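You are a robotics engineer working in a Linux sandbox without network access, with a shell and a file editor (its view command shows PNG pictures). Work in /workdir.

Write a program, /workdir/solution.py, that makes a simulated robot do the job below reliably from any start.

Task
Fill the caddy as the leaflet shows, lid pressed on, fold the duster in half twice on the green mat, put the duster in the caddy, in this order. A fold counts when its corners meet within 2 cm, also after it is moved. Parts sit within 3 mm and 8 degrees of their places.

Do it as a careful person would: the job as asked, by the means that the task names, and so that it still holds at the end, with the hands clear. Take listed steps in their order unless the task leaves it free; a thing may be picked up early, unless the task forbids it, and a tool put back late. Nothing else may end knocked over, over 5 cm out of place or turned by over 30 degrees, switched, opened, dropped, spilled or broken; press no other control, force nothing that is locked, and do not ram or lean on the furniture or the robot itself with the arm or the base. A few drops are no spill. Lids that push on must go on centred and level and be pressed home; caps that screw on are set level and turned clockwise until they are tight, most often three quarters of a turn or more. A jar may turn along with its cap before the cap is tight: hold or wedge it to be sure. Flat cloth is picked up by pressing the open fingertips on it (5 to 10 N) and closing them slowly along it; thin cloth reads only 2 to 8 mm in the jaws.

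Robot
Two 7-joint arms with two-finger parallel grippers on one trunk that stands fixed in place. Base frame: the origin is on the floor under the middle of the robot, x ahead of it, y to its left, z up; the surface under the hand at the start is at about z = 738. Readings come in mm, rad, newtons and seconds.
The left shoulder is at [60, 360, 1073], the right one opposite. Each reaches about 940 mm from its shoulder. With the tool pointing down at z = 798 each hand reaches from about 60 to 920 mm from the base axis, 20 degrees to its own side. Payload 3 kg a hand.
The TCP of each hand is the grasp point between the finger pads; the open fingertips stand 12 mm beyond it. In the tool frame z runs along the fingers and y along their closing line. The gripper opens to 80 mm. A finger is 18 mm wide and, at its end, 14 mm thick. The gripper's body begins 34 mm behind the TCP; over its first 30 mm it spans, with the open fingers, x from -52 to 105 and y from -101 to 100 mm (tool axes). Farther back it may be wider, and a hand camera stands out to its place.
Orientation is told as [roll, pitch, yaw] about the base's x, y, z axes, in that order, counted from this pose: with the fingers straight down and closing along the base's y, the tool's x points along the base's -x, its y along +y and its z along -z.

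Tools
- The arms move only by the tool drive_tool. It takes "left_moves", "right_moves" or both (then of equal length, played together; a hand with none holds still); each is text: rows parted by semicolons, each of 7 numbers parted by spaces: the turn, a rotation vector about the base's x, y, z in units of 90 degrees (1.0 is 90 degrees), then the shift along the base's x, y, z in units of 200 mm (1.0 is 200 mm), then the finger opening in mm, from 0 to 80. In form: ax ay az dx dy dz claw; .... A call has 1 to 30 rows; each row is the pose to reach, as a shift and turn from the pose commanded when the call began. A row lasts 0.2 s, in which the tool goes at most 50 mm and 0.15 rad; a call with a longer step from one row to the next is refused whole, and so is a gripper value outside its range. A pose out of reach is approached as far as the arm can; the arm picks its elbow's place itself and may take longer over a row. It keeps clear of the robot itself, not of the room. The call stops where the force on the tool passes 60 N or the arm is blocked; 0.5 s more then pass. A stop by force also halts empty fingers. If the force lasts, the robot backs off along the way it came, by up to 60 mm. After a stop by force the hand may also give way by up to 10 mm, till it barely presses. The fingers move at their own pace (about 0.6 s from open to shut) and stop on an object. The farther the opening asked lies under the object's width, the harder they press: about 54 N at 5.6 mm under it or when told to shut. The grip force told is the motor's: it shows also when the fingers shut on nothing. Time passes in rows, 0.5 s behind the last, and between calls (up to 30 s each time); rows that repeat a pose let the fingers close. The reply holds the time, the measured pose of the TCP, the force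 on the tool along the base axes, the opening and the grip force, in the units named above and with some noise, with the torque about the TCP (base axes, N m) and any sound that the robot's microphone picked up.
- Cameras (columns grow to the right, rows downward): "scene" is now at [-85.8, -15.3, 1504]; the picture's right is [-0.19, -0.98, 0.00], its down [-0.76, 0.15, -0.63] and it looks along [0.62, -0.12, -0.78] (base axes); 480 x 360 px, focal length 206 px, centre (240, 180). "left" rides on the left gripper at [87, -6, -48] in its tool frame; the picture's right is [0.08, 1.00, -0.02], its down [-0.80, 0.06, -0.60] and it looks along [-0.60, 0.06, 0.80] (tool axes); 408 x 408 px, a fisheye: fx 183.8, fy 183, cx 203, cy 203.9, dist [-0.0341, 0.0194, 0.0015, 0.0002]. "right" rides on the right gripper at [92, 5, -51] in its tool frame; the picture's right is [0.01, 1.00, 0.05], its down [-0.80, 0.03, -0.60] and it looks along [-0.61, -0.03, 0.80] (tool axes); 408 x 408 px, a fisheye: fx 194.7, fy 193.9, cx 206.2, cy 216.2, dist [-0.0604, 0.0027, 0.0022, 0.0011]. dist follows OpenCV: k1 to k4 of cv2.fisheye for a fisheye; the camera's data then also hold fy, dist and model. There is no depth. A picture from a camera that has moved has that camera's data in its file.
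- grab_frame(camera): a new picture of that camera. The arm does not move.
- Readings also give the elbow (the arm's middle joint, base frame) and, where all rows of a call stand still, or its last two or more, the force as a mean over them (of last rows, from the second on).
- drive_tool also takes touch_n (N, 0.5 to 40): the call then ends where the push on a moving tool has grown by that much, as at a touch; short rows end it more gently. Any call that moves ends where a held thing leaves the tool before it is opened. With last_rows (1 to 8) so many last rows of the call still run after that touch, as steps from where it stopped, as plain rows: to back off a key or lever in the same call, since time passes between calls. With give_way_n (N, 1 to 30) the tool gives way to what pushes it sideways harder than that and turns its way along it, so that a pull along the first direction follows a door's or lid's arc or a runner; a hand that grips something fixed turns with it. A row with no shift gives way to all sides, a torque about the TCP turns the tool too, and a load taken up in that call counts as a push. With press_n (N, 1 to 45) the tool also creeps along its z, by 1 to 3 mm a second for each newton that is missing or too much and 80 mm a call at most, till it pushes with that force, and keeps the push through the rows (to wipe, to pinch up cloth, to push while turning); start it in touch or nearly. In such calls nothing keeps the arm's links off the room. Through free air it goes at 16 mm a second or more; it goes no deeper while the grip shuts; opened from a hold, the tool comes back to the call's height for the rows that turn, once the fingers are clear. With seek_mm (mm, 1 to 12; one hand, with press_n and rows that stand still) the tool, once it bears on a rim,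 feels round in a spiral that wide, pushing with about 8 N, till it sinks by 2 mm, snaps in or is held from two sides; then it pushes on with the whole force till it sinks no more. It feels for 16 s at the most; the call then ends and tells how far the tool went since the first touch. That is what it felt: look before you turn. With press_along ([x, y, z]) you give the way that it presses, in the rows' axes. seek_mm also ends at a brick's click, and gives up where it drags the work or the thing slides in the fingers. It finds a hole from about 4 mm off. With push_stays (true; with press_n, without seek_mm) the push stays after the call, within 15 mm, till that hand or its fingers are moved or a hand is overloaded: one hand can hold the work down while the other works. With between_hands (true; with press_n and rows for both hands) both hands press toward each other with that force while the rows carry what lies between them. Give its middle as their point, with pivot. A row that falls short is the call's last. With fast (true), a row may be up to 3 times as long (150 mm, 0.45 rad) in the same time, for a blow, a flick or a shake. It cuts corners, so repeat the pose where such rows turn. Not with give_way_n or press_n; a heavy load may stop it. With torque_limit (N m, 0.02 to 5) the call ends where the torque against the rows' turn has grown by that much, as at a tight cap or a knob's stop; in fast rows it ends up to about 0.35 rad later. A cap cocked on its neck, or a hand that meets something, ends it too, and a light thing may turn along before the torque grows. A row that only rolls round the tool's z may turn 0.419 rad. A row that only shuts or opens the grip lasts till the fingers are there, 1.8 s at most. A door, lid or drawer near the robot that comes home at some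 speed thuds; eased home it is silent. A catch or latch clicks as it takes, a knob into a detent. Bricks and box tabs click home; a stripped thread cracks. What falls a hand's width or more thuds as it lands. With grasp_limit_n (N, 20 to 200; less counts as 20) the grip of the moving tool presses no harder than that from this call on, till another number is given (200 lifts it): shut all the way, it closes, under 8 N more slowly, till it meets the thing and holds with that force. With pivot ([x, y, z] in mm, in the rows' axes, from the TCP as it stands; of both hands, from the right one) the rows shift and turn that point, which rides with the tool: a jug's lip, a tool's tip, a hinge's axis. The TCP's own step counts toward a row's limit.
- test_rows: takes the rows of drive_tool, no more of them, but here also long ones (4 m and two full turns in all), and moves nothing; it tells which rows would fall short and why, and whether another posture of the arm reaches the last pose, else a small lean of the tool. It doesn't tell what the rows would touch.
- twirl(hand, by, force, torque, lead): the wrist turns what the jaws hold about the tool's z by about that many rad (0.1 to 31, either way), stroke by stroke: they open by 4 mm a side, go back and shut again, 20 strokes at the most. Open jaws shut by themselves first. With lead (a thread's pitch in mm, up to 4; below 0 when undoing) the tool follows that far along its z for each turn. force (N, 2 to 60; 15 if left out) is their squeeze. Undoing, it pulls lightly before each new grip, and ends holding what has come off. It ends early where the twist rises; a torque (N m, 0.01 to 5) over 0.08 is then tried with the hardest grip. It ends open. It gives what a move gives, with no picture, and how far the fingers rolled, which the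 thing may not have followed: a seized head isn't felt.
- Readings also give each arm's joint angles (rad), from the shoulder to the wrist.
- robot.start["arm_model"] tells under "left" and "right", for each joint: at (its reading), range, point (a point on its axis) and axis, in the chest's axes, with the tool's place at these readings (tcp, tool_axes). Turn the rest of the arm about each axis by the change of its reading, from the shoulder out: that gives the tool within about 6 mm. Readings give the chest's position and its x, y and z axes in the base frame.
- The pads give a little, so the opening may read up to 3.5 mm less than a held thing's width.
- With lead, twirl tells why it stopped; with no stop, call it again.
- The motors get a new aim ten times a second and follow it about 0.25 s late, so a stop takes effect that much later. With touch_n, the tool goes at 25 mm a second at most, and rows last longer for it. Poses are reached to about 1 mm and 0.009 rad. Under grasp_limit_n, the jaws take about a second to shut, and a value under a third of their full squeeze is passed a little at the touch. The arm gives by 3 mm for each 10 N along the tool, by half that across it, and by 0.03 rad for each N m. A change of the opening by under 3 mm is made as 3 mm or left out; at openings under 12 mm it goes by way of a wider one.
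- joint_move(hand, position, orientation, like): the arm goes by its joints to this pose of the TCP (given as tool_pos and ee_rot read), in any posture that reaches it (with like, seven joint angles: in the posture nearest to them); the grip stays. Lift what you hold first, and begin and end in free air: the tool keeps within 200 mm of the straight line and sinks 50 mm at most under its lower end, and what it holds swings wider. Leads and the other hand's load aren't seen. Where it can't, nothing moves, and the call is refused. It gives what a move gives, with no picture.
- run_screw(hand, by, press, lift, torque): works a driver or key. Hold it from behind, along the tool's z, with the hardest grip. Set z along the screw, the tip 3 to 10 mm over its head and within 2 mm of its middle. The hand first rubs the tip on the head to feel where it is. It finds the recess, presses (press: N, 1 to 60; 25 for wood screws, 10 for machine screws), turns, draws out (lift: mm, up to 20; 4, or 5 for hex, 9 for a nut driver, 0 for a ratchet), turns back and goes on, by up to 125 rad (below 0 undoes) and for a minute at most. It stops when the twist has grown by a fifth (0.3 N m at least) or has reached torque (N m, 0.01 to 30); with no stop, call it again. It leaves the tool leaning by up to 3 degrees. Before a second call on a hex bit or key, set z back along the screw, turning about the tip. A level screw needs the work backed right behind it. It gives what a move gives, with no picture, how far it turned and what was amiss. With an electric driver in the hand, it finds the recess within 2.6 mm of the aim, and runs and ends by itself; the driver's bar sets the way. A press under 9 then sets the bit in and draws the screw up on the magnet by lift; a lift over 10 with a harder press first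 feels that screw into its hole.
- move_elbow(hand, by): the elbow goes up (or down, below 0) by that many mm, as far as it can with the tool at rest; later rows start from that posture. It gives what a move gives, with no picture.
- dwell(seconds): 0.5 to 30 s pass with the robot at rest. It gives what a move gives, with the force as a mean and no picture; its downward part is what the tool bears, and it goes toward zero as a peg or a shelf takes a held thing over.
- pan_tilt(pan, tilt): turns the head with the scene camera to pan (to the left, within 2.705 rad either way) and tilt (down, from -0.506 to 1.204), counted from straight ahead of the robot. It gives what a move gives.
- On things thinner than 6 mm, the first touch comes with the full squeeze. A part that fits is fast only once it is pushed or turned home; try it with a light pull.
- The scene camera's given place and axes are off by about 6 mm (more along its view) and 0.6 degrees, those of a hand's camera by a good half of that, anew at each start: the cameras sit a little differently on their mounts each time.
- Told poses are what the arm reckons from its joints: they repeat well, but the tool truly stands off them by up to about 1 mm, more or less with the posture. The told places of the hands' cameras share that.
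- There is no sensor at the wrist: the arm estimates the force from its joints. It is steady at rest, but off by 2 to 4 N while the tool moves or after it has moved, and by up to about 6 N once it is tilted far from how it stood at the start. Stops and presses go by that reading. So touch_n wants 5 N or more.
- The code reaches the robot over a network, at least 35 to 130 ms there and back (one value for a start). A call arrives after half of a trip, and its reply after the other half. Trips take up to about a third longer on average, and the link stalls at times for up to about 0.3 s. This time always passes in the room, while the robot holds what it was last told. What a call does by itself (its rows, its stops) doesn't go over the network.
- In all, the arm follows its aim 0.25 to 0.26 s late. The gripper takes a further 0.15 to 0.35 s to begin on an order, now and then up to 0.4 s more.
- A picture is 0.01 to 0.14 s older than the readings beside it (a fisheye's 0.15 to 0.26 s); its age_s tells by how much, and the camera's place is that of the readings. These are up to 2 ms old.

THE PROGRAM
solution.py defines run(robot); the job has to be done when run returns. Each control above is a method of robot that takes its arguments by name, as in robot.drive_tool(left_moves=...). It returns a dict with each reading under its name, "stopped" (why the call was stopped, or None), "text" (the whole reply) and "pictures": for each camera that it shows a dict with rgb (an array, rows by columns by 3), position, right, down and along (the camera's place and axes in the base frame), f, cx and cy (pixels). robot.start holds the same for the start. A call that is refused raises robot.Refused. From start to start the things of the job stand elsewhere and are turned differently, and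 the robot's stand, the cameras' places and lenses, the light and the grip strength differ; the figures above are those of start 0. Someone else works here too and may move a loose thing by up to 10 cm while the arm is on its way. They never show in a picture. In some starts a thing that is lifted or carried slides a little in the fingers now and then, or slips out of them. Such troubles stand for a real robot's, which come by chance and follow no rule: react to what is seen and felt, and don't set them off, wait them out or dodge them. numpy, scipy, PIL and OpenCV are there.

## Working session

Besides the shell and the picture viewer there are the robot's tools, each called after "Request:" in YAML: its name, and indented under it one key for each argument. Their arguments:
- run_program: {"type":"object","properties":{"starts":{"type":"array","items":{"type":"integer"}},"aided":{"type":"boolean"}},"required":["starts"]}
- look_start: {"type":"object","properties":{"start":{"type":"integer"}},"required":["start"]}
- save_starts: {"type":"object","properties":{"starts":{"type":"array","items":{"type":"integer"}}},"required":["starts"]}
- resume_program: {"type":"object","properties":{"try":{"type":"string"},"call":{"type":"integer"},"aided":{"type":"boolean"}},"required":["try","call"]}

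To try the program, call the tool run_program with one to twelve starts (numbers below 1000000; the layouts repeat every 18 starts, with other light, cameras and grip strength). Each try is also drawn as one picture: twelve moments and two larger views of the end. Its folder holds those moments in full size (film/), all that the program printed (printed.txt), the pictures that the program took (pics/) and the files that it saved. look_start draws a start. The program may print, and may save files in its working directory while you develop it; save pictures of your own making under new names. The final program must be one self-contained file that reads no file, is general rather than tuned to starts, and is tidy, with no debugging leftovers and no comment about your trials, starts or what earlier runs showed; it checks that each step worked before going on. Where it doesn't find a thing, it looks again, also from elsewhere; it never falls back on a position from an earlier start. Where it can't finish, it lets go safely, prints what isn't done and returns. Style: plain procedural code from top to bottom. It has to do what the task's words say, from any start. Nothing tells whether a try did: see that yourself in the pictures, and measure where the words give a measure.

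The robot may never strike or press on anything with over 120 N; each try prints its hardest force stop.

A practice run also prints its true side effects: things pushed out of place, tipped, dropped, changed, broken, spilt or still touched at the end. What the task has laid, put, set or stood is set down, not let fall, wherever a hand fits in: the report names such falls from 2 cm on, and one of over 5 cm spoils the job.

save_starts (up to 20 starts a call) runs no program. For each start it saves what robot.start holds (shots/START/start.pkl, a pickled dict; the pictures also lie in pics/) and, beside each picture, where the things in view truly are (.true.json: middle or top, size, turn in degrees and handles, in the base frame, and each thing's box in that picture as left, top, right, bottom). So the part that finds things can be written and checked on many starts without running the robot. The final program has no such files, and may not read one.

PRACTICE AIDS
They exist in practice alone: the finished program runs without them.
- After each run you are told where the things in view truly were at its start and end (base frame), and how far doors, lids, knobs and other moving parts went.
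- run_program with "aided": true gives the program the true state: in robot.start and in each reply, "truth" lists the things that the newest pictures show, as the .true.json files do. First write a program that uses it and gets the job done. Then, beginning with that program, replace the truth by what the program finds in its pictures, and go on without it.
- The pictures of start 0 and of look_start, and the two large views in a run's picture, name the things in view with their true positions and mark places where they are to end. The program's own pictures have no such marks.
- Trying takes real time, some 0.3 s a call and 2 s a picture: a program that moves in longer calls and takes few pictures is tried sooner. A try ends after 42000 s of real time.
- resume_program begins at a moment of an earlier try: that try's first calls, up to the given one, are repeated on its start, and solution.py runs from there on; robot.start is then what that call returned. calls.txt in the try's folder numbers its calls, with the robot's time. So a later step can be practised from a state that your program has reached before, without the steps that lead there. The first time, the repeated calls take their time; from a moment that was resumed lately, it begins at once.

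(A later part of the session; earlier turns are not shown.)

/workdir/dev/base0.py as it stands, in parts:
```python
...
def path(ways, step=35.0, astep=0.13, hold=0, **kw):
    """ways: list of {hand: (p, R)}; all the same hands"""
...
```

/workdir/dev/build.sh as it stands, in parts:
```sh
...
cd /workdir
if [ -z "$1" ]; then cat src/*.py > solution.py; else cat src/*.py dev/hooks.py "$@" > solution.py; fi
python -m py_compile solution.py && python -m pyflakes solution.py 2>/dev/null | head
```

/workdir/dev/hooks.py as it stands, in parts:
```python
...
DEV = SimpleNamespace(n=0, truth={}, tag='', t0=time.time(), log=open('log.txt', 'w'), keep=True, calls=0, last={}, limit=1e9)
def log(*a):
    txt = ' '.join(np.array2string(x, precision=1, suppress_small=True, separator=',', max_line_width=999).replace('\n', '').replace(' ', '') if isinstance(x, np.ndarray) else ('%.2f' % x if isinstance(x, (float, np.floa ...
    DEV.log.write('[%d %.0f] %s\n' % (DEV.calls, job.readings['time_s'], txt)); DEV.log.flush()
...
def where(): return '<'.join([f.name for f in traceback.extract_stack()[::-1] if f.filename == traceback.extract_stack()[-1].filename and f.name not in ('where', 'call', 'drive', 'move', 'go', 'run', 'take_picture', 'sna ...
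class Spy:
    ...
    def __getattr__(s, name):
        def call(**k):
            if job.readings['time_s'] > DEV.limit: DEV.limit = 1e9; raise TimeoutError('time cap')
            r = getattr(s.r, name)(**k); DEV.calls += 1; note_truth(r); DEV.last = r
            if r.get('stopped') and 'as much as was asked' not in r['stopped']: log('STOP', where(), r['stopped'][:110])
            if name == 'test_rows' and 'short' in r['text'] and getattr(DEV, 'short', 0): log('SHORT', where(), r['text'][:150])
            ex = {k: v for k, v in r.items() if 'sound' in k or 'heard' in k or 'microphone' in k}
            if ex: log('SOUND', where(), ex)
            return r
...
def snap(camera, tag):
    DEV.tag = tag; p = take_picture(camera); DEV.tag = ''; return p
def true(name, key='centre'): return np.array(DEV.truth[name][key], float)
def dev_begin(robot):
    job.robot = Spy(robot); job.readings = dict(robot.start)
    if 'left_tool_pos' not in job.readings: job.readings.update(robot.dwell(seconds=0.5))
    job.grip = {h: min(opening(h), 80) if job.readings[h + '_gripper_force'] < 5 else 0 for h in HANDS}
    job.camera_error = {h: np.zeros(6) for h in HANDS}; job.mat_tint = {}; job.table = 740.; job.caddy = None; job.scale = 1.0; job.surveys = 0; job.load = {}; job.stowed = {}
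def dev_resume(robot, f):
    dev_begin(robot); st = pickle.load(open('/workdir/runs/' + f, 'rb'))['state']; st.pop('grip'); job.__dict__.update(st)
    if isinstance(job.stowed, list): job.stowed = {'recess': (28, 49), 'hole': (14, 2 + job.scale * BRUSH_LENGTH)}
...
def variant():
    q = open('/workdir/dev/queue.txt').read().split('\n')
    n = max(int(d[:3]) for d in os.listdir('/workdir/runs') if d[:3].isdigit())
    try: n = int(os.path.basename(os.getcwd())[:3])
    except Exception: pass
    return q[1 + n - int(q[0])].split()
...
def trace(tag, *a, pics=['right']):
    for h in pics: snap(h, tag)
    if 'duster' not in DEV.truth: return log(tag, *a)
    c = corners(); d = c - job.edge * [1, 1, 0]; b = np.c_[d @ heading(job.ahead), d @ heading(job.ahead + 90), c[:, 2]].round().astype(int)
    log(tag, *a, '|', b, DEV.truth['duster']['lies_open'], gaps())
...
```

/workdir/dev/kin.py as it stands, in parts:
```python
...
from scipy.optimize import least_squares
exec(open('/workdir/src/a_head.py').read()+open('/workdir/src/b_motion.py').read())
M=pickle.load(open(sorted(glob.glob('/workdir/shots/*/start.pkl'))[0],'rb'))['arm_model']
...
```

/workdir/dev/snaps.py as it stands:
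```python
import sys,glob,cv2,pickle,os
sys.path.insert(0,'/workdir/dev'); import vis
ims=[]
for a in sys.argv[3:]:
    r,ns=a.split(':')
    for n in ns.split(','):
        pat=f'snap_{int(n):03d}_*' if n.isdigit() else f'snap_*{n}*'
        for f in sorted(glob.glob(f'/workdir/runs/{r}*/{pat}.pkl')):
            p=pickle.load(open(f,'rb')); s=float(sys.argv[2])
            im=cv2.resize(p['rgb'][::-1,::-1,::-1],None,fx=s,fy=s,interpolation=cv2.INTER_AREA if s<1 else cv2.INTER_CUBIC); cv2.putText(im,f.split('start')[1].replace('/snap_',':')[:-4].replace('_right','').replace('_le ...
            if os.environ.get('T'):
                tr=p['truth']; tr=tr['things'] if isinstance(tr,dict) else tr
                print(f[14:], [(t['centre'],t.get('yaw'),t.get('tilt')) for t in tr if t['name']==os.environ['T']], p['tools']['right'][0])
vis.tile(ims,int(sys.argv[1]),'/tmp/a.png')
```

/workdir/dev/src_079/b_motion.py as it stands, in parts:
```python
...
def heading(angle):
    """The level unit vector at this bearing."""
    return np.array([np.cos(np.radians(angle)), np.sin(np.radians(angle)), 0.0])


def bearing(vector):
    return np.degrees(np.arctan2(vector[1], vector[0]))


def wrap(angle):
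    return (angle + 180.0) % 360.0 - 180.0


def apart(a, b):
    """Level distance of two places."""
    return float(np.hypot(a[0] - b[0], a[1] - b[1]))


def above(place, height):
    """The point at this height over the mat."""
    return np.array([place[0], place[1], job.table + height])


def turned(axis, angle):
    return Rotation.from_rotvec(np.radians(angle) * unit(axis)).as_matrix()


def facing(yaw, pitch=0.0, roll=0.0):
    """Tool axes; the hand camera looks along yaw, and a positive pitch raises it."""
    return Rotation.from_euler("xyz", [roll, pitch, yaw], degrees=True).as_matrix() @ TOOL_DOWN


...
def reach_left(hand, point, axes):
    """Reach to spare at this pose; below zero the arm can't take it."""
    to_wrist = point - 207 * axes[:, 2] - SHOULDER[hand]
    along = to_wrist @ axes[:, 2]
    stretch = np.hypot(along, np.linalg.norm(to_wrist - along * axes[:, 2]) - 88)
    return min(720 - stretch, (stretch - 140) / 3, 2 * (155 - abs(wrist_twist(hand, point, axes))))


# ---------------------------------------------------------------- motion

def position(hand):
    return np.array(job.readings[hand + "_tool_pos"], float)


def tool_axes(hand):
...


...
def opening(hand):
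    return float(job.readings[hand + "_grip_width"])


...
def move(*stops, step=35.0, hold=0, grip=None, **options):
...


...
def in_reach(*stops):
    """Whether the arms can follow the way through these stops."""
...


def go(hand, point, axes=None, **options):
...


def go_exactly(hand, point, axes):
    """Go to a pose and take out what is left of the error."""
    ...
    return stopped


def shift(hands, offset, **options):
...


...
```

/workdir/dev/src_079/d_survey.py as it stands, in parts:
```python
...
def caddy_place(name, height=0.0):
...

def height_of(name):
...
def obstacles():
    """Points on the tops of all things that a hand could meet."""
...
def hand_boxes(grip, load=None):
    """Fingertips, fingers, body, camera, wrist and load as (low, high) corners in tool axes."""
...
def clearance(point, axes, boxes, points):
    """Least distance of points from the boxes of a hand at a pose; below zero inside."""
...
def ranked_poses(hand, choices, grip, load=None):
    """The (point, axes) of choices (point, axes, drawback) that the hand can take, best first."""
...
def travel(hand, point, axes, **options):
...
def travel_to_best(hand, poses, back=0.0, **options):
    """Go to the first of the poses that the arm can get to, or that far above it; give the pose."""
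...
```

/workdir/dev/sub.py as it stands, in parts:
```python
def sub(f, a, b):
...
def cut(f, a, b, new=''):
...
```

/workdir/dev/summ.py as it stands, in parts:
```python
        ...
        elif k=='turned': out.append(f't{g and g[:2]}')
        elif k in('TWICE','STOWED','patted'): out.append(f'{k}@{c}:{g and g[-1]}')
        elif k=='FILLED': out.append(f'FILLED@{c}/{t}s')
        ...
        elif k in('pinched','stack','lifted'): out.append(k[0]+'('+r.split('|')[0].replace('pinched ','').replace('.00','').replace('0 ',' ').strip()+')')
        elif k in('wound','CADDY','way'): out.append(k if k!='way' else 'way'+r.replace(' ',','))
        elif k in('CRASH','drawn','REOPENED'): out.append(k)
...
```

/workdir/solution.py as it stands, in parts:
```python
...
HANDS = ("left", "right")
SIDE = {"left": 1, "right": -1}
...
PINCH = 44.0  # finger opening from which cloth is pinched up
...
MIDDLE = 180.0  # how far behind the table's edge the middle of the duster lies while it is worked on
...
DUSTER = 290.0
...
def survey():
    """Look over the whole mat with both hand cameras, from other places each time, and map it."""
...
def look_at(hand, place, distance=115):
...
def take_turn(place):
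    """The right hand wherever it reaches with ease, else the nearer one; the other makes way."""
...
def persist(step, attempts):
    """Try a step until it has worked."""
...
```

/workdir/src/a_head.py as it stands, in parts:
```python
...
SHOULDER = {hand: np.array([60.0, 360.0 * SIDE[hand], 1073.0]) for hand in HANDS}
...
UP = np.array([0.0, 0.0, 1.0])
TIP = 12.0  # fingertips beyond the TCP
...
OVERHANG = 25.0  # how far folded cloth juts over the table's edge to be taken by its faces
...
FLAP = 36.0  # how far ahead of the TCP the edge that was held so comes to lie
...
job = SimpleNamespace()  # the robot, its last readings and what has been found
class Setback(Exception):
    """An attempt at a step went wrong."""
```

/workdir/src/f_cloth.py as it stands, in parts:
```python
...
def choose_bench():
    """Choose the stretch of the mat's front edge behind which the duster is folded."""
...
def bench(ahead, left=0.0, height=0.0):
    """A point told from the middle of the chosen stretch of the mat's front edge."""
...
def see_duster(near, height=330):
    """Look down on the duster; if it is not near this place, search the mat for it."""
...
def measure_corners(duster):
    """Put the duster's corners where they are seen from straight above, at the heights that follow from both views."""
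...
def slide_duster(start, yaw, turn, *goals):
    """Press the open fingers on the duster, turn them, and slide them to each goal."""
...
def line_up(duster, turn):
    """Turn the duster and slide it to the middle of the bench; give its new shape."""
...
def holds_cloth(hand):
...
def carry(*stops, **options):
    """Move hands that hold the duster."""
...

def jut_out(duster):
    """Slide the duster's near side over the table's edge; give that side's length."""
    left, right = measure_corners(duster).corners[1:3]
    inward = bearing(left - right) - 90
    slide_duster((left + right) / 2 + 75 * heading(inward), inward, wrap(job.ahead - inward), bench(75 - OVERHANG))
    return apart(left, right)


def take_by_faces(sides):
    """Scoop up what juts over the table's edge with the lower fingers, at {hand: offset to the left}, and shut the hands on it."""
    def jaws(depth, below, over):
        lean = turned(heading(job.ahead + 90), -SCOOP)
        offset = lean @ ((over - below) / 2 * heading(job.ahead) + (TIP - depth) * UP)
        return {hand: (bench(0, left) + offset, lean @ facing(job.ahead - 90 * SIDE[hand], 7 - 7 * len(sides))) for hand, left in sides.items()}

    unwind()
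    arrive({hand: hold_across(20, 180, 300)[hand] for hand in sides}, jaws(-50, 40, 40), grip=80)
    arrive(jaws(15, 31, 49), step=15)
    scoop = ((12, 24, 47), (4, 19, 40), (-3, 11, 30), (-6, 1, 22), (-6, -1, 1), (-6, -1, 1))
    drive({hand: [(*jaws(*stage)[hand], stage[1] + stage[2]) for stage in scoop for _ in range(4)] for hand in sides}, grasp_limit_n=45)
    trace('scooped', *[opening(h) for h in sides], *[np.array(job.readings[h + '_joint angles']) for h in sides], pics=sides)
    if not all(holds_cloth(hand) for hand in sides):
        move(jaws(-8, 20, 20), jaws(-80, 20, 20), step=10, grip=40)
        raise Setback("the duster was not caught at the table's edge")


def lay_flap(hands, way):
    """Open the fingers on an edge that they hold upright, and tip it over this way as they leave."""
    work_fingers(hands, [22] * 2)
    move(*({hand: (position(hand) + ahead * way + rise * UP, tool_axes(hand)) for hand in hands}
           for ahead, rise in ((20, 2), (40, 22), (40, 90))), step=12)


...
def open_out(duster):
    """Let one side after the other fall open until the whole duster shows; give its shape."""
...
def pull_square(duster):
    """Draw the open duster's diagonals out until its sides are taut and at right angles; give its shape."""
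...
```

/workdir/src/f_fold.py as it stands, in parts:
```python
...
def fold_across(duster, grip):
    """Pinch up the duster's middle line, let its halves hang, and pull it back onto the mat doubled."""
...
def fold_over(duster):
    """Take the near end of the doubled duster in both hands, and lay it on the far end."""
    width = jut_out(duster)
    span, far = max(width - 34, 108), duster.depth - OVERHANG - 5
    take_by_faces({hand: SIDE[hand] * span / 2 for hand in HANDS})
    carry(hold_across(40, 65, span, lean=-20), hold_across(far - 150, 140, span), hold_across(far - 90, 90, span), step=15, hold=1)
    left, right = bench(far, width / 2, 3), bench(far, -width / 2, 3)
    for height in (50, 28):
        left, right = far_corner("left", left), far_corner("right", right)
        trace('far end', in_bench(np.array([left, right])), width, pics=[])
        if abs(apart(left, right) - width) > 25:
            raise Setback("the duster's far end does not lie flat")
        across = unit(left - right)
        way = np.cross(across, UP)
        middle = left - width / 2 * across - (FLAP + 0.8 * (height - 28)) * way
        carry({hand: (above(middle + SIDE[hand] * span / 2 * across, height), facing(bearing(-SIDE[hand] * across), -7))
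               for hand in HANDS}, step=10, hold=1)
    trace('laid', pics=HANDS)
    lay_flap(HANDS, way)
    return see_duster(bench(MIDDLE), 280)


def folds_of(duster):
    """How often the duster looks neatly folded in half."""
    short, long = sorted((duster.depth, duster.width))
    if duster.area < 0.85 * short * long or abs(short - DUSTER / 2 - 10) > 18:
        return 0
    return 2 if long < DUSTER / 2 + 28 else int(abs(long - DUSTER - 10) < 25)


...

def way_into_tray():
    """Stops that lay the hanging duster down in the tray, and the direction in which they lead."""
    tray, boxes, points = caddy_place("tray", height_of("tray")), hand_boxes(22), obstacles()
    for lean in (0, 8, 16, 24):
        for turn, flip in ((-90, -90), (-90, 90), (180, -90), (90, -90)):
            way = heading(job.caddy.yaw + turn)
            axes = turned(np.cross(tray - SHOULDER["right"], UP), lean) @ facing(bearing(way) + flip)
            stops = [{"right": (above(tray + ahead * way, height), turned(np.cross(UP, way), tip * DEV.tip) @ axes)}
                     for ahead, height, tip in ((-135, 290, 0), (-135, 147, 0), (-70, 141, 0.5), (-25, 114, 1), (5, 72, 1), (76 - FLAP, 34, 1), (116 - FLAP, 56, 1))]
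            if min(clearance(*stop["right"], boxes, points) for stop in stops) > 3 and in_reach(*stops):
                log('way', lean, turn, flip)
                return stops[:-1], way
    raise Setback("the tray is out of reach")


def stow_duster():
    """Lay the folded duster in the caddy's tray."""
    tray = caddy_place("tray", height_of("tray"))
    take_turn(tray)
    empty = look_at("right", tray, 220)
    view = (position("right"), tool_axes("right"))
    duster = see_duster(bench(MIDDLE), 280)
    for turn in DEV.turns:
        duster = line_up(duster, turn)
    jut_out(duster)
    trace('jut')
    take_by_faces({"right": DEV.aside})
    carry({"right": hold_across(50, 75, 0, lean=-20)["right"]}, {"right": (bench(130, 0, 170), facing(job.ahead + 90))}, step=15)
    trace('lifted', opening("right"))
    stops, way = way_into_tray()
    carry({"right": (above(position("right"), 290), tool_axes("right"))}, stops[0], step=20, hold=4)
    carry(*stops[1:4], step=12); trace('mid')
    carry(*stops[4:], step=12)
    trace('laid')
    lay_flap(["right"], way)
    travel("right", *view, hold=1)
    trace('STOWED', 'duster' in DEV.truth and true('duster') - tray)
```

Request:
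resume_program:
  try: "083_start34"
  call: 424
  aided: true

```text
start 34: the program crashed; ended at 819 s after 74 calls; force stops 0; side effects: duster is still touched; picture: runs/089_start34/film.png
truly, at the start (base frame, mm): wax tin middle [648.0, -63.0, 757.0], turned 142.0 degrees; wax brush middle [678.0, 169.0, 746.0], turned 164.0 degrees; tin lid middle [698.0, 20.0, 742.0], turned 146.0 degrees; duster middle [543.0, 117.0, 754.0], its own corners [[642.0, 167.0, 738.0], [638.0, 95.0, 751.0], [471.0, 103.0, 737.0], [520.0, 213.0, 737.0]], 24% lying open; green mat top [698.0, -147.0, 736.0], turned -97.0 degrees; caddy top [574.0, -455.0, 742.0], turned -106.0 degrees; caddy middle [538.0, -444.0, 752.0], turned -106.0 degrees; waxing caddy leaflet middle [910.0, -160.0, 861.0], turned -97.0 degrees
truly, at the end (base frame, mm): wax tin middle [463.0, -365.0, 769.0], turned 136.0 degrees; wax brush middle [427.0, -463.0, 803.0], turned -179.0 degrees; tin lid middle [463.0, -365.0, 789.0], turned 145.0 degrees; duster middle [500.0, 49.0, 839.0], its own corners [[490.0, 110.0, 765.0], [485.0, 106.0, 767.0], [521.0, 109.0, 774.0], [507.0, 107.0, 764.0]], 7% lying open; green mat top [698.0, -147.0, 736.0], turned -97.0 degrees; caddy top [589.0, -461.0, 742.0], turned -110.0 degrees
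Traceback (most recent call last):
  File "solution.py", line 1530, in run
    stow_duster()
    ~~~~~~~~~~~^^
  File "solution.py", line 1400, in stow_duster
    stops, way = way_into_tray()
                 ~~~~~~~~~~~~~^^
  File "solution.py", line 1383, in way_into_tray
    raise Setback("the tray is out of reach")
<run_path>.Setback: the tray is out of reach
```

```bash
cd /workdir && for r in 087 088 089; do grep -v 'wound\|scooped' runs/${r}_start34/log.txt | cut -c1-200; done; python dev/snaps.py 4 0.9 087:mid,STOWED 088:mid,STOWED 089:stroked,STOWED
```

```text
[0 714] variant 0 -
[26 749] jut | [[118,63,1],[118,54,1],[106,61,11],[120,58,4]] 0.25 [9,15,17,6,16,5]
[32 764] lifted 7.60 | [[103,47,27],[101,41,31],[126,65,54],[115,52,30]] 0.09 [8,30,42,13,40,18]
[33 764] way 0 -90 -90
[37 777] mid | [[225,-412,8],[233,-418,7],[214,-434,11],[225,-414,10]] 0.12 [10,23,25,3,25,9]
[39 780] laid | [[225,-402,8],[232,-409,7],[213,-423,19],[225,-405,11]] 0.23 [10,23,26,4,26,9]
[43 791] STOWED [1.,0.1,6.] | [[225,-402,8],[232,-409,7],[213,-422,19],[225,-405,11]] 0.26 [10,22,25,4,25,9]
[0 714] variant 15 -
[26 748] jut | [[117,63,1],[117,55,1],[105,60,11],[119,58,4]] 0.25 [8,15,16,6,16,5]
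[32 764] lifted 3.20 | [[127,53,29],[126,49,31],[156,59,55],[143,52,33]] 0.08 [5,27,40,17,40,17]
[0 714] variant 15 0
[14 732] stroked 12 0.00 | [[254,75,1],[256,67,1],[252,73,13],[256,72,5]] 0.25 [8,9,14,5,12,6]
[28 748] stroked 10 0.00 | [[254,76,1],[257,67,1],[255,73,12],[257,74,5]] 0.25 [9,7,13,6,11,7]
[42 765] stroked 8 0.00 | [[260,76,1],[262,68,1],[263,75,12],[264,74,5]] 0.25 [8,7,13,6,11,8]
[68 803] jut | [[114,66,1],[114,56,1],[114,64,13],[116,62,5]] 0.25 [9,8,14,6,12,7]
[74 819] lifted 4.00 | [[113,58,29],[111,55,31],[145,62,38],[131,58,28]] 0.07 [4,17,35,18,33,20]
```

View /tmp/a.png

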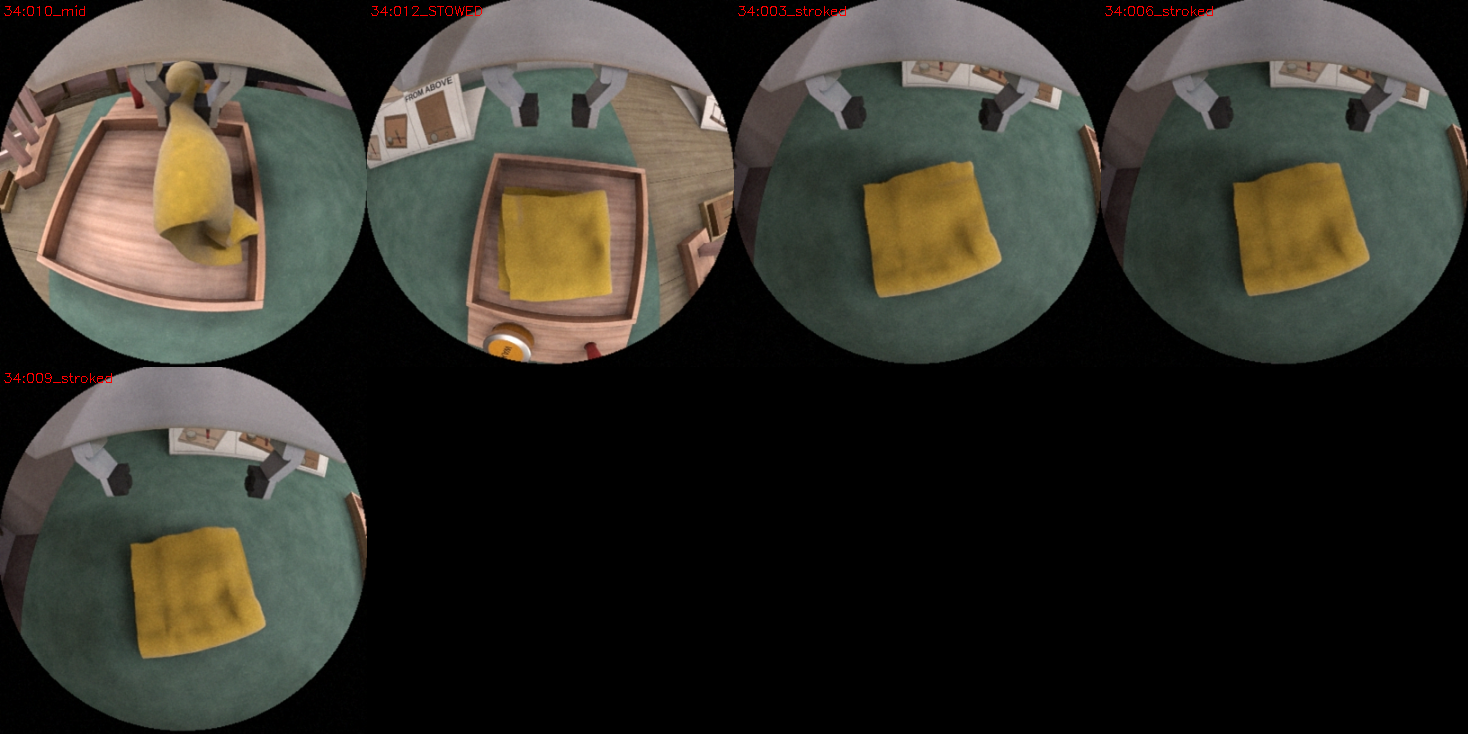

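```bash
cd /workdir && python - <<'E'
import sys; sys.path.insert(0,'dev')
from sub import *
cut('src/f_cloth.py','def jut_out(','def take_by_faces','''def jut_out(front, inward, overhang):
    """Slide the duster, which lies in the direction inward from a point of its rim, until that point juts over the table's edge."""
    slide_duster(front + 90 * heading(inward), inward, wrap(job.ahead - inward), bench(90 - overhang))


''')
sub('src/f_fold.py','''    width = jut_out(duster)
''','''    left, right = measure_corners(duster).corners[1:3]
    width = apart(left, right)
    jut_out((left + right) / 2, bearing(left - right) - 90, OVERHANG)
''')
cut('src/f_fold.py','def way_into_tray','def stow_duster','''def leaning_out(point, axes):
    """A pose of the right hand at a point, leaning away from the shoulder as little as its reach allows."""
    leans = [turned(np.cross(point - SHOULDER["right"], UP), lean) @ axes for lean in range(0, 52, 4)]
    return point, next((axes for axes in leans if reach_left("right", point, axes) > 12), leans[-1])


def way_into_tray():
    """Stops that lay the hanging duster down along a diagonal of the tray, and the direction in which they lead."""
    tray, boxes, points = caddy_place("tray", height_of("tray")), hand_boxes(22), obstacles()
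    for turn in (-135, 135, 45, -45):
        way = heading(job.caddy.yaw + turn)
        stops = [{"right": leaning_out(tray + ahead * way + rise * UP, facing(bearing(way) - 90))}
                 for ahead, rise in ((-100, 265), (-100, 195), (-65, 165), (106 - FLAP, 28), (146 - FLAP, 50))]
        if min(clearance(*stop["right"], boxes, points) for stop in stops) > 3 and in_reach(*stops):
            log('way', turn)
            return stops[:-1], way
    raise Setback("the tray is out of reach")


def stroke(corner, way):
    """Run the fingertips out to a corner of the folded duster, just low enough to take the slack out of its top layer."""
    start, end = (corner + ahead * way + (TIP + 11) * UP for ahead in (-100, 0))
    axes = travel_to_best("right", ranked_poses("right", [(*leaning_out(start, facing(bearing(way) + turn)), 0) for turn in (0, 180)], 14), 30, grip=14)[1]
    go_exactly("right", start, axes)
    go("right", end, step=8)
    shift(["right"], 70 * UP)


''')
cut('src/f_fold.py','    for turn in DEV.turns','    travel("right", *view','''    stroke(above(duster.corners[0], 0) - 15 * heading(duster.yaw + 90), heading(duster.yaw + 10))
    trace('stroked')
    corners = measure_corners(line_up(duster, job.ahead + 135 - duster.yaw)).corners
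    corners = np.roll(corners, -(corners @ heading(job.ahead)).argmin(), axis=0)
    jut_out(corners[0], bearing(corners[2] - corners[0]), DEV.over)
    trace('jut')
    take_by_faces({"right": 0})
    carry({"right": (bench(50, 0, 75), turned(heading(job.ahead + 90), -20) @ facing(job.ahead + 90))},
          {"right": (bench(180, 0, 210), facing(job.ahead + 90))}, {"right": (bench(180, 0, 270), facing(job.ahead + 90))}, step=15)
    trace('lifted', opening("right"))
    stops, way = way_into_tray()
    carry(stops[0], step=20, hold=4)
    carry(*stops[1:3], step=12); trace('mid')
    carry(*stops[3:], step=12)
    trace('laid')
    lay_flap(["right"], way)
    travel("right", *view, hold=1); trace('put')
    stroke(tray + 106 * way, way)
''')
E
cat > dev/x_try.py <<'E'
def run(robot):
    dev_resume(robot, '083_start34/' + [f for f in os.listdir('/workdir/runs/083_start34') if 'TWICE' in f][0]); DEV.limit = job.readings['time_s'] + 500
    v = variant(); log('variant', *v); DEV.short = 1
    DEV.over = float(v[0])
    stow_duster()
E
printf '90\n32\n' > dev/queue.txt; dev/build.sh dev/x_try.py; sed -n '/^def stow_duster/,$p' src/f_fold.py
```

```text
def stow_duster():
    """Lay the folded duster in the caddy's tray."""
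    tray = caddy_place("tray", height_of("tray"))
    take_turn(tray)
    empty = look_at("right", tray, 220)
    view = (position("right"), tool_axes("right"))
    duster = see_duster(bench(MIDDLE), 280)
    stroke(above(duster.corners[0], 0) - 15 * heading(duster.yaw + 90), heading(duster.yaw + 10))
    trace('stroked')
    corners = measure_corners(line_up(duster, job.ahead + 135 - duster.yaw)).corners
    corners = np.roll(corners, -(corners @ heading(job.ahead)).argmin(), axis=0)
    jut_out(corners[0], bearing(corners[2] - corners[0]), DEV.over)
    trace('jut')
    take_by_faces({"right": 0})
    carry({"right": (bench(50, 0, 75), turned(heading(job.ahead + 90), -20) @ facing(job.ahead + 90))},
          {"right": (bench(180, 0, 210), facing(job.ahead + 90))}, {"right": (bench(180, 0, 270), facing(job.ahead + 90))}, step=15)
    trace('lifted', opening("right"))
    stops, way = way_into_tray()
    carry(stops[0], step=20, hold=4)
    carry(*stops[1:3], step=12); trace('mid')
    carry(*stops[3:], step=12)
    trace('laid')
    lay_flap(["right"], way)
    travel("right", *view, hold=1); trace('put')
    stroke(tray + 106 * way, way)
    travel("right", *view, hold=1)
    trace('STOWED', 'duster' in DEV.truth and true('duster') - tray)
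```

Request:
resume_program:
  try: "083_start34"
  call: 424
  aided: true

```text
start 34: the program ran to its end; ended at 834 s after 68 calls; force stops 0; side effects: none; picture: runs/090_start34/film.png
truly, at the start (base frame, mm): wax tin middle [648.0, -63.0, 757.0], turned 142.0 degrees; wax brush middle [678.0, 169.0, 746.0], turned 164.0 degrees; tin lid middle [698.0, 20.0, 742.0], turned 146.0 degrees; duster middle [543.0, 117.0, 754.0], its own corners [[642.0, 167.0, 738.0], [638.0, 95.0, 751.0], [471.0, 103.0, 737.0], [520.0, 213.0, 737.0]], 24% lying open; green mat top [698.0, -147.0, 736.0], turned -97.0 degrees; caddy top [574.0, -455.0, 742.0], turned -106.0 degrees; caddy middle [538.0, -444.0, 752.0], turned -106.0 degrees; waxing caddy leaflet middle [910.0, -160.0, 861.0], turned -97.0 degrees
truly, at the end (base frame, mm): wax tin middle [461.0, -365.0, 769.0], turned 137.0 degrees; wax brush middle [426.0, -463.0, 803.0], turned -178.0 degrees; tin lid middle [461.0, -365.0, 789.0], turned 146.0 degrees; duster middle [573.0, -429.0, 747.0], its own corners [[525.0, -352.0, 747.0], [532.0, -353.0, 743.0], [524.0, -359.0, 758.0], [529.0, -348.0, 752.0]], 26% lying open; green mat top [698.0, -147.0, 736.0], turned -97.0 degrees; caddy top [588.0, -459.0, 742.0], turned -110.0 degrees; caddy middle [552.0, -446.0, 752.0], turned -110.0 degrees; ladder rung middle [495.0, -675.0, 835.0], turned -85.0 degrees; ladder rung middle [439.0, -681.0, 835.0], turned -85.0 degrees; rung stand middle [439.0, -681.0, 750.0], turned 5.0 degrees; ladder rung middle [383.0, -686.0, 835.0], turned -85.0 degrees; waxing caddy leaflet middle [910.0, -160.0, 861.0], turned -97.0 degrees
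```

```bash
cd /workdir && for r in 090; do grep -v 'wound' runs/${r}_start34/log.txt | cut -c1-200; done; python dev/snaps.py 3 0.9 090:scooped,lifted,mid,laid,put,STOWED
```

```text
[0 714] variant 32
[15 736] stroked | [[253,75,1],[255,67,1],[245,72,13],[256,71,5]] 0.25 [8,14,16,6,15,6]
[43 781] jut | [[-31,-4,-10],[-26,2,-8],[-27,-10,12],[-33,0,-1]] 0.26 [8,17,23,10,23,10]
[47 793] scooped 4.30 [0.4,0.7,0.6,2.2,-1.6,0.8,0.8] | [[-10,-6,20],[-8,2,15],[-17,-11,37],[-19,-3,38]] 0.24 [10,9,27,21,19,26]
[49 798] lifted 4.30 | [[179,-6,273],[178,2,268],[181,-11,291],[179,-2,293]] 0.09 [9,9,27,20,19,26]
[50 798] way 135
[54 810] mid | [[315,-537,175],[323,-532,170],[311,-543,192],[318,-537,194]] 0.10 [10,10,27,19,18,25]
[56 814] laid | [[235,-430,38],[242,-424,33],[231,-435,55],[238,-429,57]] 0.23 [10,10,27,19,18,25]
[60 821] put | [[209,-398,14],[216,-399,7],[210,-404,25],[213,-392,19]] 0.25 [10,13,20,9,13,14]
[68 833] STOWED [-14.,20.1,5.] | [[207,-395,11],[215,-395,7],[207,-402,22],[211,-391,16]] 0.26 [8,13,18,8,13,11]
```

View /tmp/a.png

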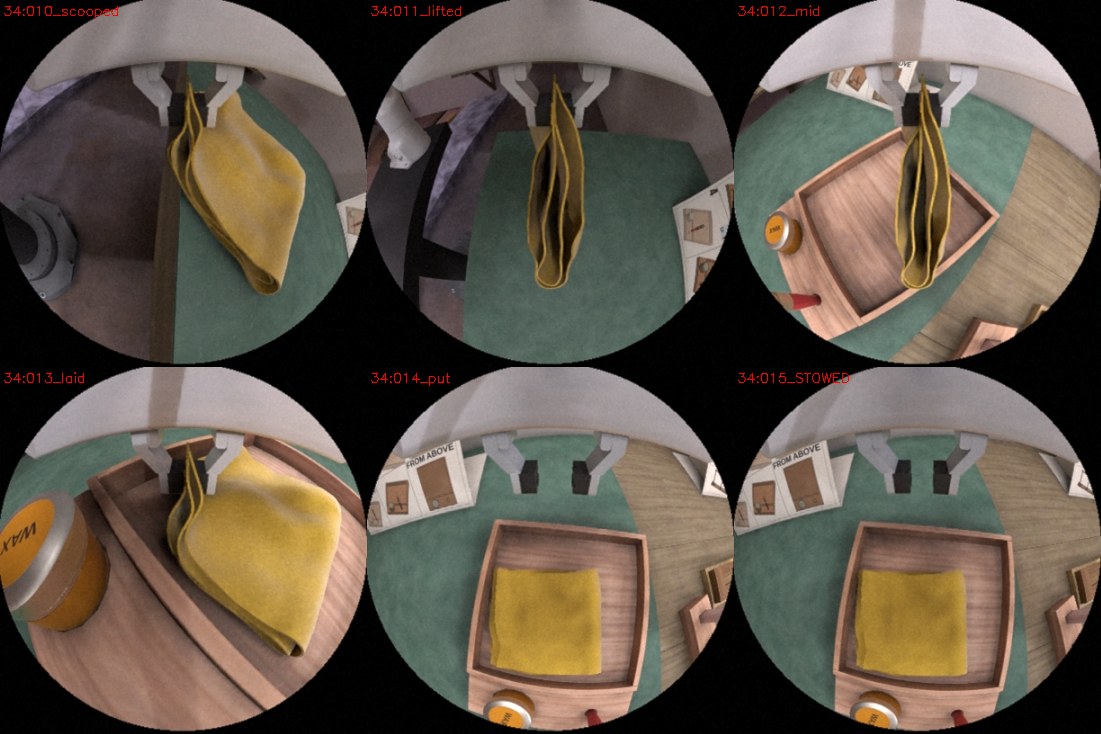

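```bash
cd /workdir && python - <<'E'
import sys; sys.path.insert(0,'dev')
from sub import *
cut('src/f_cloth.py','''    if not all(holds_cloth(hand) for hand in sides):
        move(jaws(-8''','def lay_flap','''    if all(holds_cloth(hand) for hand in sides):
        return True
    move(jaws(-8, 20, 20), jaws(-80, 20, 20), step=10, grip=40)
    return False


''')
sub('src/f_cloth.py','''    """Scoop up what juts over the table's edge with the lower fingers, at {hand: offset to the left}, and shut the hands on it."""''',
'''    """Scoop up the cloth that juts over the table's edge at {hand: offset to the left}; tell whether the hands hold it.

    A stage tells how far the fingertips stand past the edge, and how far the pads are below and over it."""''')
sub('src/f_fold.py','''    take_by_faces({hand: SIDE[hand] * span / 2 for hand in HANDS})
''','''    if not take_by_faces({hand: SIDE[hand] * span / 2 for hand in HANDS}):
        return see_duster(bench(MIDDLE))
''')
cut('src/f_fold.py','def folds_of(',None,'''def stroke(centre, corner_bearing, half):
    """Run the fingertips along both open sides of the folded duster to its loose corners, which takes the slack out of its top layer."""
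    for side in (-45, 45):
        way, aside = heading(corner_bearing + side), heading(corner_bearing - side)
        start, end = (centre + (half - 22) * aside + ahead * way + (TIP + 11) * UP for ahead in (-25, half + 8))
        choices = [(*leaning_out(start, facing(bearing(way) + turn)), 0) for turn in (0, 180)]
        go_exactly("right", *travel_to_best("right", ranked_poses("right", choices, 14), 30, grip=14))
        go("right", end, step=8)
        shift(["right"], 70 * UP)
        trace('stroked')


def folds_of(duster):
    """How often the duster looks neatly folded in half."""
    short, long = sorted((duster.depth, duster.width))
    if duster.area < 0.85 * short * long or abs(short - DUSTER / 2 - 10) > 18:
        return 0
    return 2 if long < DUSTER / 2 + 28 else int(abs(long - DUSTER - 10) < 25)


def fold_duster():
    """Spread the duster out, fold it in half twice, and turn its loose corners to the table's edge."""
    survey()
    choose_bench()
    duster = open_out(see_duster(bench(MIDDLE)))
    for grip in (PINCH, 54, 64):
        duster = fold_across(pull_square(duster), grip)
        if duster.area < 0.75 * DUSTER ** 2:
            break
    trace('ONCE', duster.depth, duster.width, duster.area / duster.depth / duster.width, pics=[])
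    if folds_of(duster) != 1:
        raise Setback("the first fold went wrong")
    for turn in (-90, 0, 0):
        duster = fold_over(line_up(duster, job.ahead + turn - duster.yaw))
        if folds_of(duster) != 1:
            break
    trace('TWICE', duster.depth, duster.width, duster.area / duster.depth / duster.width, pics=[])
    if folds_of(duster) != 2:
        raise Setback("the second fold went wrong")
    stroke(duster.centre, duster.yaw + 45, (duster.depth + duster.width) / 4)
    line_up(duster, job.ahead + 135 - duster.yaw)


# ---------------------------------------------------------------- putting the duster away

def way_into_tray():
    """Stops that lay the hanging duster down along a diagonal of the tray, and the direction in which they lead."""
    tray, boxes, points = caddy_place("tray", height_of("tray")), hand_boxes(22), obstacles()
    for turn in (135, -135, 45, -45):
        way = heading(job.caddy.yaw + turn)
        stops = [{"right": leaning_out(tray + ahead * way + rise * UP, facing(bearing(way) - 90))}
                 for ahead, rise in ((-105, 265), (-105, 190), (-75, 160), (50, 28), (90, 50))]
        if min(clearance(*stop["right"], boxes, points) for stop in stops) > 3 and in_reach(*stops):
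            log('way', turn, round(np.degrees(np.arccos(-stops[3]["right"][1][2, 2]))))
            return stops[:-1], way
    raise Setback("the tray is out of reach")


def stow_duster():
    """Lift the folded duster by its loose corners, and lay it in the caddy's tray."""
    tray = caddy_place("tray", height_of("tray"))
    take_turn(tray)
    empty = look_at("right", tray, 220)
    view = (position("right"), tool_axes("right"))
    duster = see_duster(bench(MIDDLE), 280)
    if apart(duster.centre, bench(MIDDLE)) > 40:
        duster = line_up(duster, 0)
    corners = measure_corners(duster).corners
    corners = np.roll(corners, -(corners @ heading(job.ahead)).argmin(), axis=0)
    trace('READY', pics=[])
    jut_out(corners[0], bearing(corners[2] - corners[0]), OVERHANG + 7)
    if not take_by_faces({"right": 0}):
        raise Setback("the folded duster was not caught at the table's edge")
    carry(*({"right": (bench(ahead, 0, height), turned(heading(job.ahead + 90), lean) @ facing(job.ahead + 90))}
            for ahead, height, lean in ((50, 75, -20), (180, 210, 0), (180, 270, 0))), step=15)
    trace('lifted', opening("right"))
    stops, way = way_into_tray()
    carry(stops[0], step=20, hold=4)
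    carry(*stops[1:], step=12)
    trace('laid')
    lay_flap(["right"], way)
    travel("right", *view, hold=1); trace('PUT', 'duster' in DEV.truth and (true('duster') - tray) @ np.array([way, np.cross(UP, way)]).T)
    stroke(tray, bearing(way), 75)
    travel("right", *view, hold=1)
    trace('STOWED', 'duster' in DEV.truth and true('duster') - tray)


''')
sub('src/b_motion.py','''

# ---------------------------------------------------------------- motion''','''

def leaning_out(point, axes):
    """A pose of the right hand at a point, leaning away from the shoulder as little as its reach allows."""
    leans = [turned(np.cross(point - SHOULDER["right"], UP), lean) @ axes for lean in range(0, 52, 4)]
    return point, next((axes for axes in leans if reach_left("right", point, axes) > 12), leans[-1])


# ---------------------------------------------------------------- motion''')
E
cat > dev/x_full.py <<'E'
def run(robot):
    try:
        dev_begin(robot); DEV.keep = False; DEV.limit = 800
        persist(find_caddy, 3)
        for step in (seat_tin, close_tin, stand_brush): persist(step, 7)
        DEV.keep = True; snap('right', 'filled'); log('FILLED', job.scale); DEV.short = 1
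        DEV.limit = job.readings['time_s'] + 1000
        persist(fold_duster, 3)
        persist(stow_duster, 2)
    except Exception as e:
        log('CRASH', traceback.format_exc()[-600:])
    DEV.keep = True; snap('right', 'end')
E
python - <<'E'
import sys; sys.path.insert(0,'/workdir/dev')
from sub import *
sub('dev/hooks.py',"            if name == 'test_rows'","            if name == 'drive_tool' and 'short' in r['text'] and getattr(DEV, 'short', 0): log('FELL', where(), *[np.array(r[h + '_joint angles']) for h in HANDS], r['text'][max(r['text'].index('short') - 60, 0):][:170].replace('\\n', ' '))\n            if name == 'test_rows'")
sub('dev/summ.py',"elif k in('TWICE','STOWED','patted'): out.append(f'{k}@{c}:{g and g[-1]}')","""elif k in('TWICE','STOWED','PUT','READY','stroked'):
            import numpy as np
            C=g and np.array(eval(r.split('| ')[1].split()[0])); h=g and round(np.linalg.norm(C[:,None,:2]-C[:,:2],axis=2).max())
            out.append(f'{k}@{c}:{g and g[-1]}/{h}' if k!='stroked' else f's{g and g[-1]}/{h}')
        elif k=='scooped': out.append('sc('+r.split('[')[0].replace('0 ',' ').strip()+')')
        elif k in('FELL','SHORT'): out.append(k)""")
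sub('dev/summ.py',"elif k in('wound','CADDY','way')","elif k in('CADDY','way')")
E
dev/build.sh dev/x_full.py; grep -n "leaning_out\|def stroke" solution.py
```

```text
108:def leaning_out(point, axes):
1344:def stroke(centre, corner_bearing, half):
1349:        choices = [(*leaning_out(start, facing(bearing(way) + turn)), 0) for turn in (0, 180)]
1394:        stops = [{"right": leaning_out(tray + ahead * way + rise * UP, facing(bearing(way) - 90))}
```

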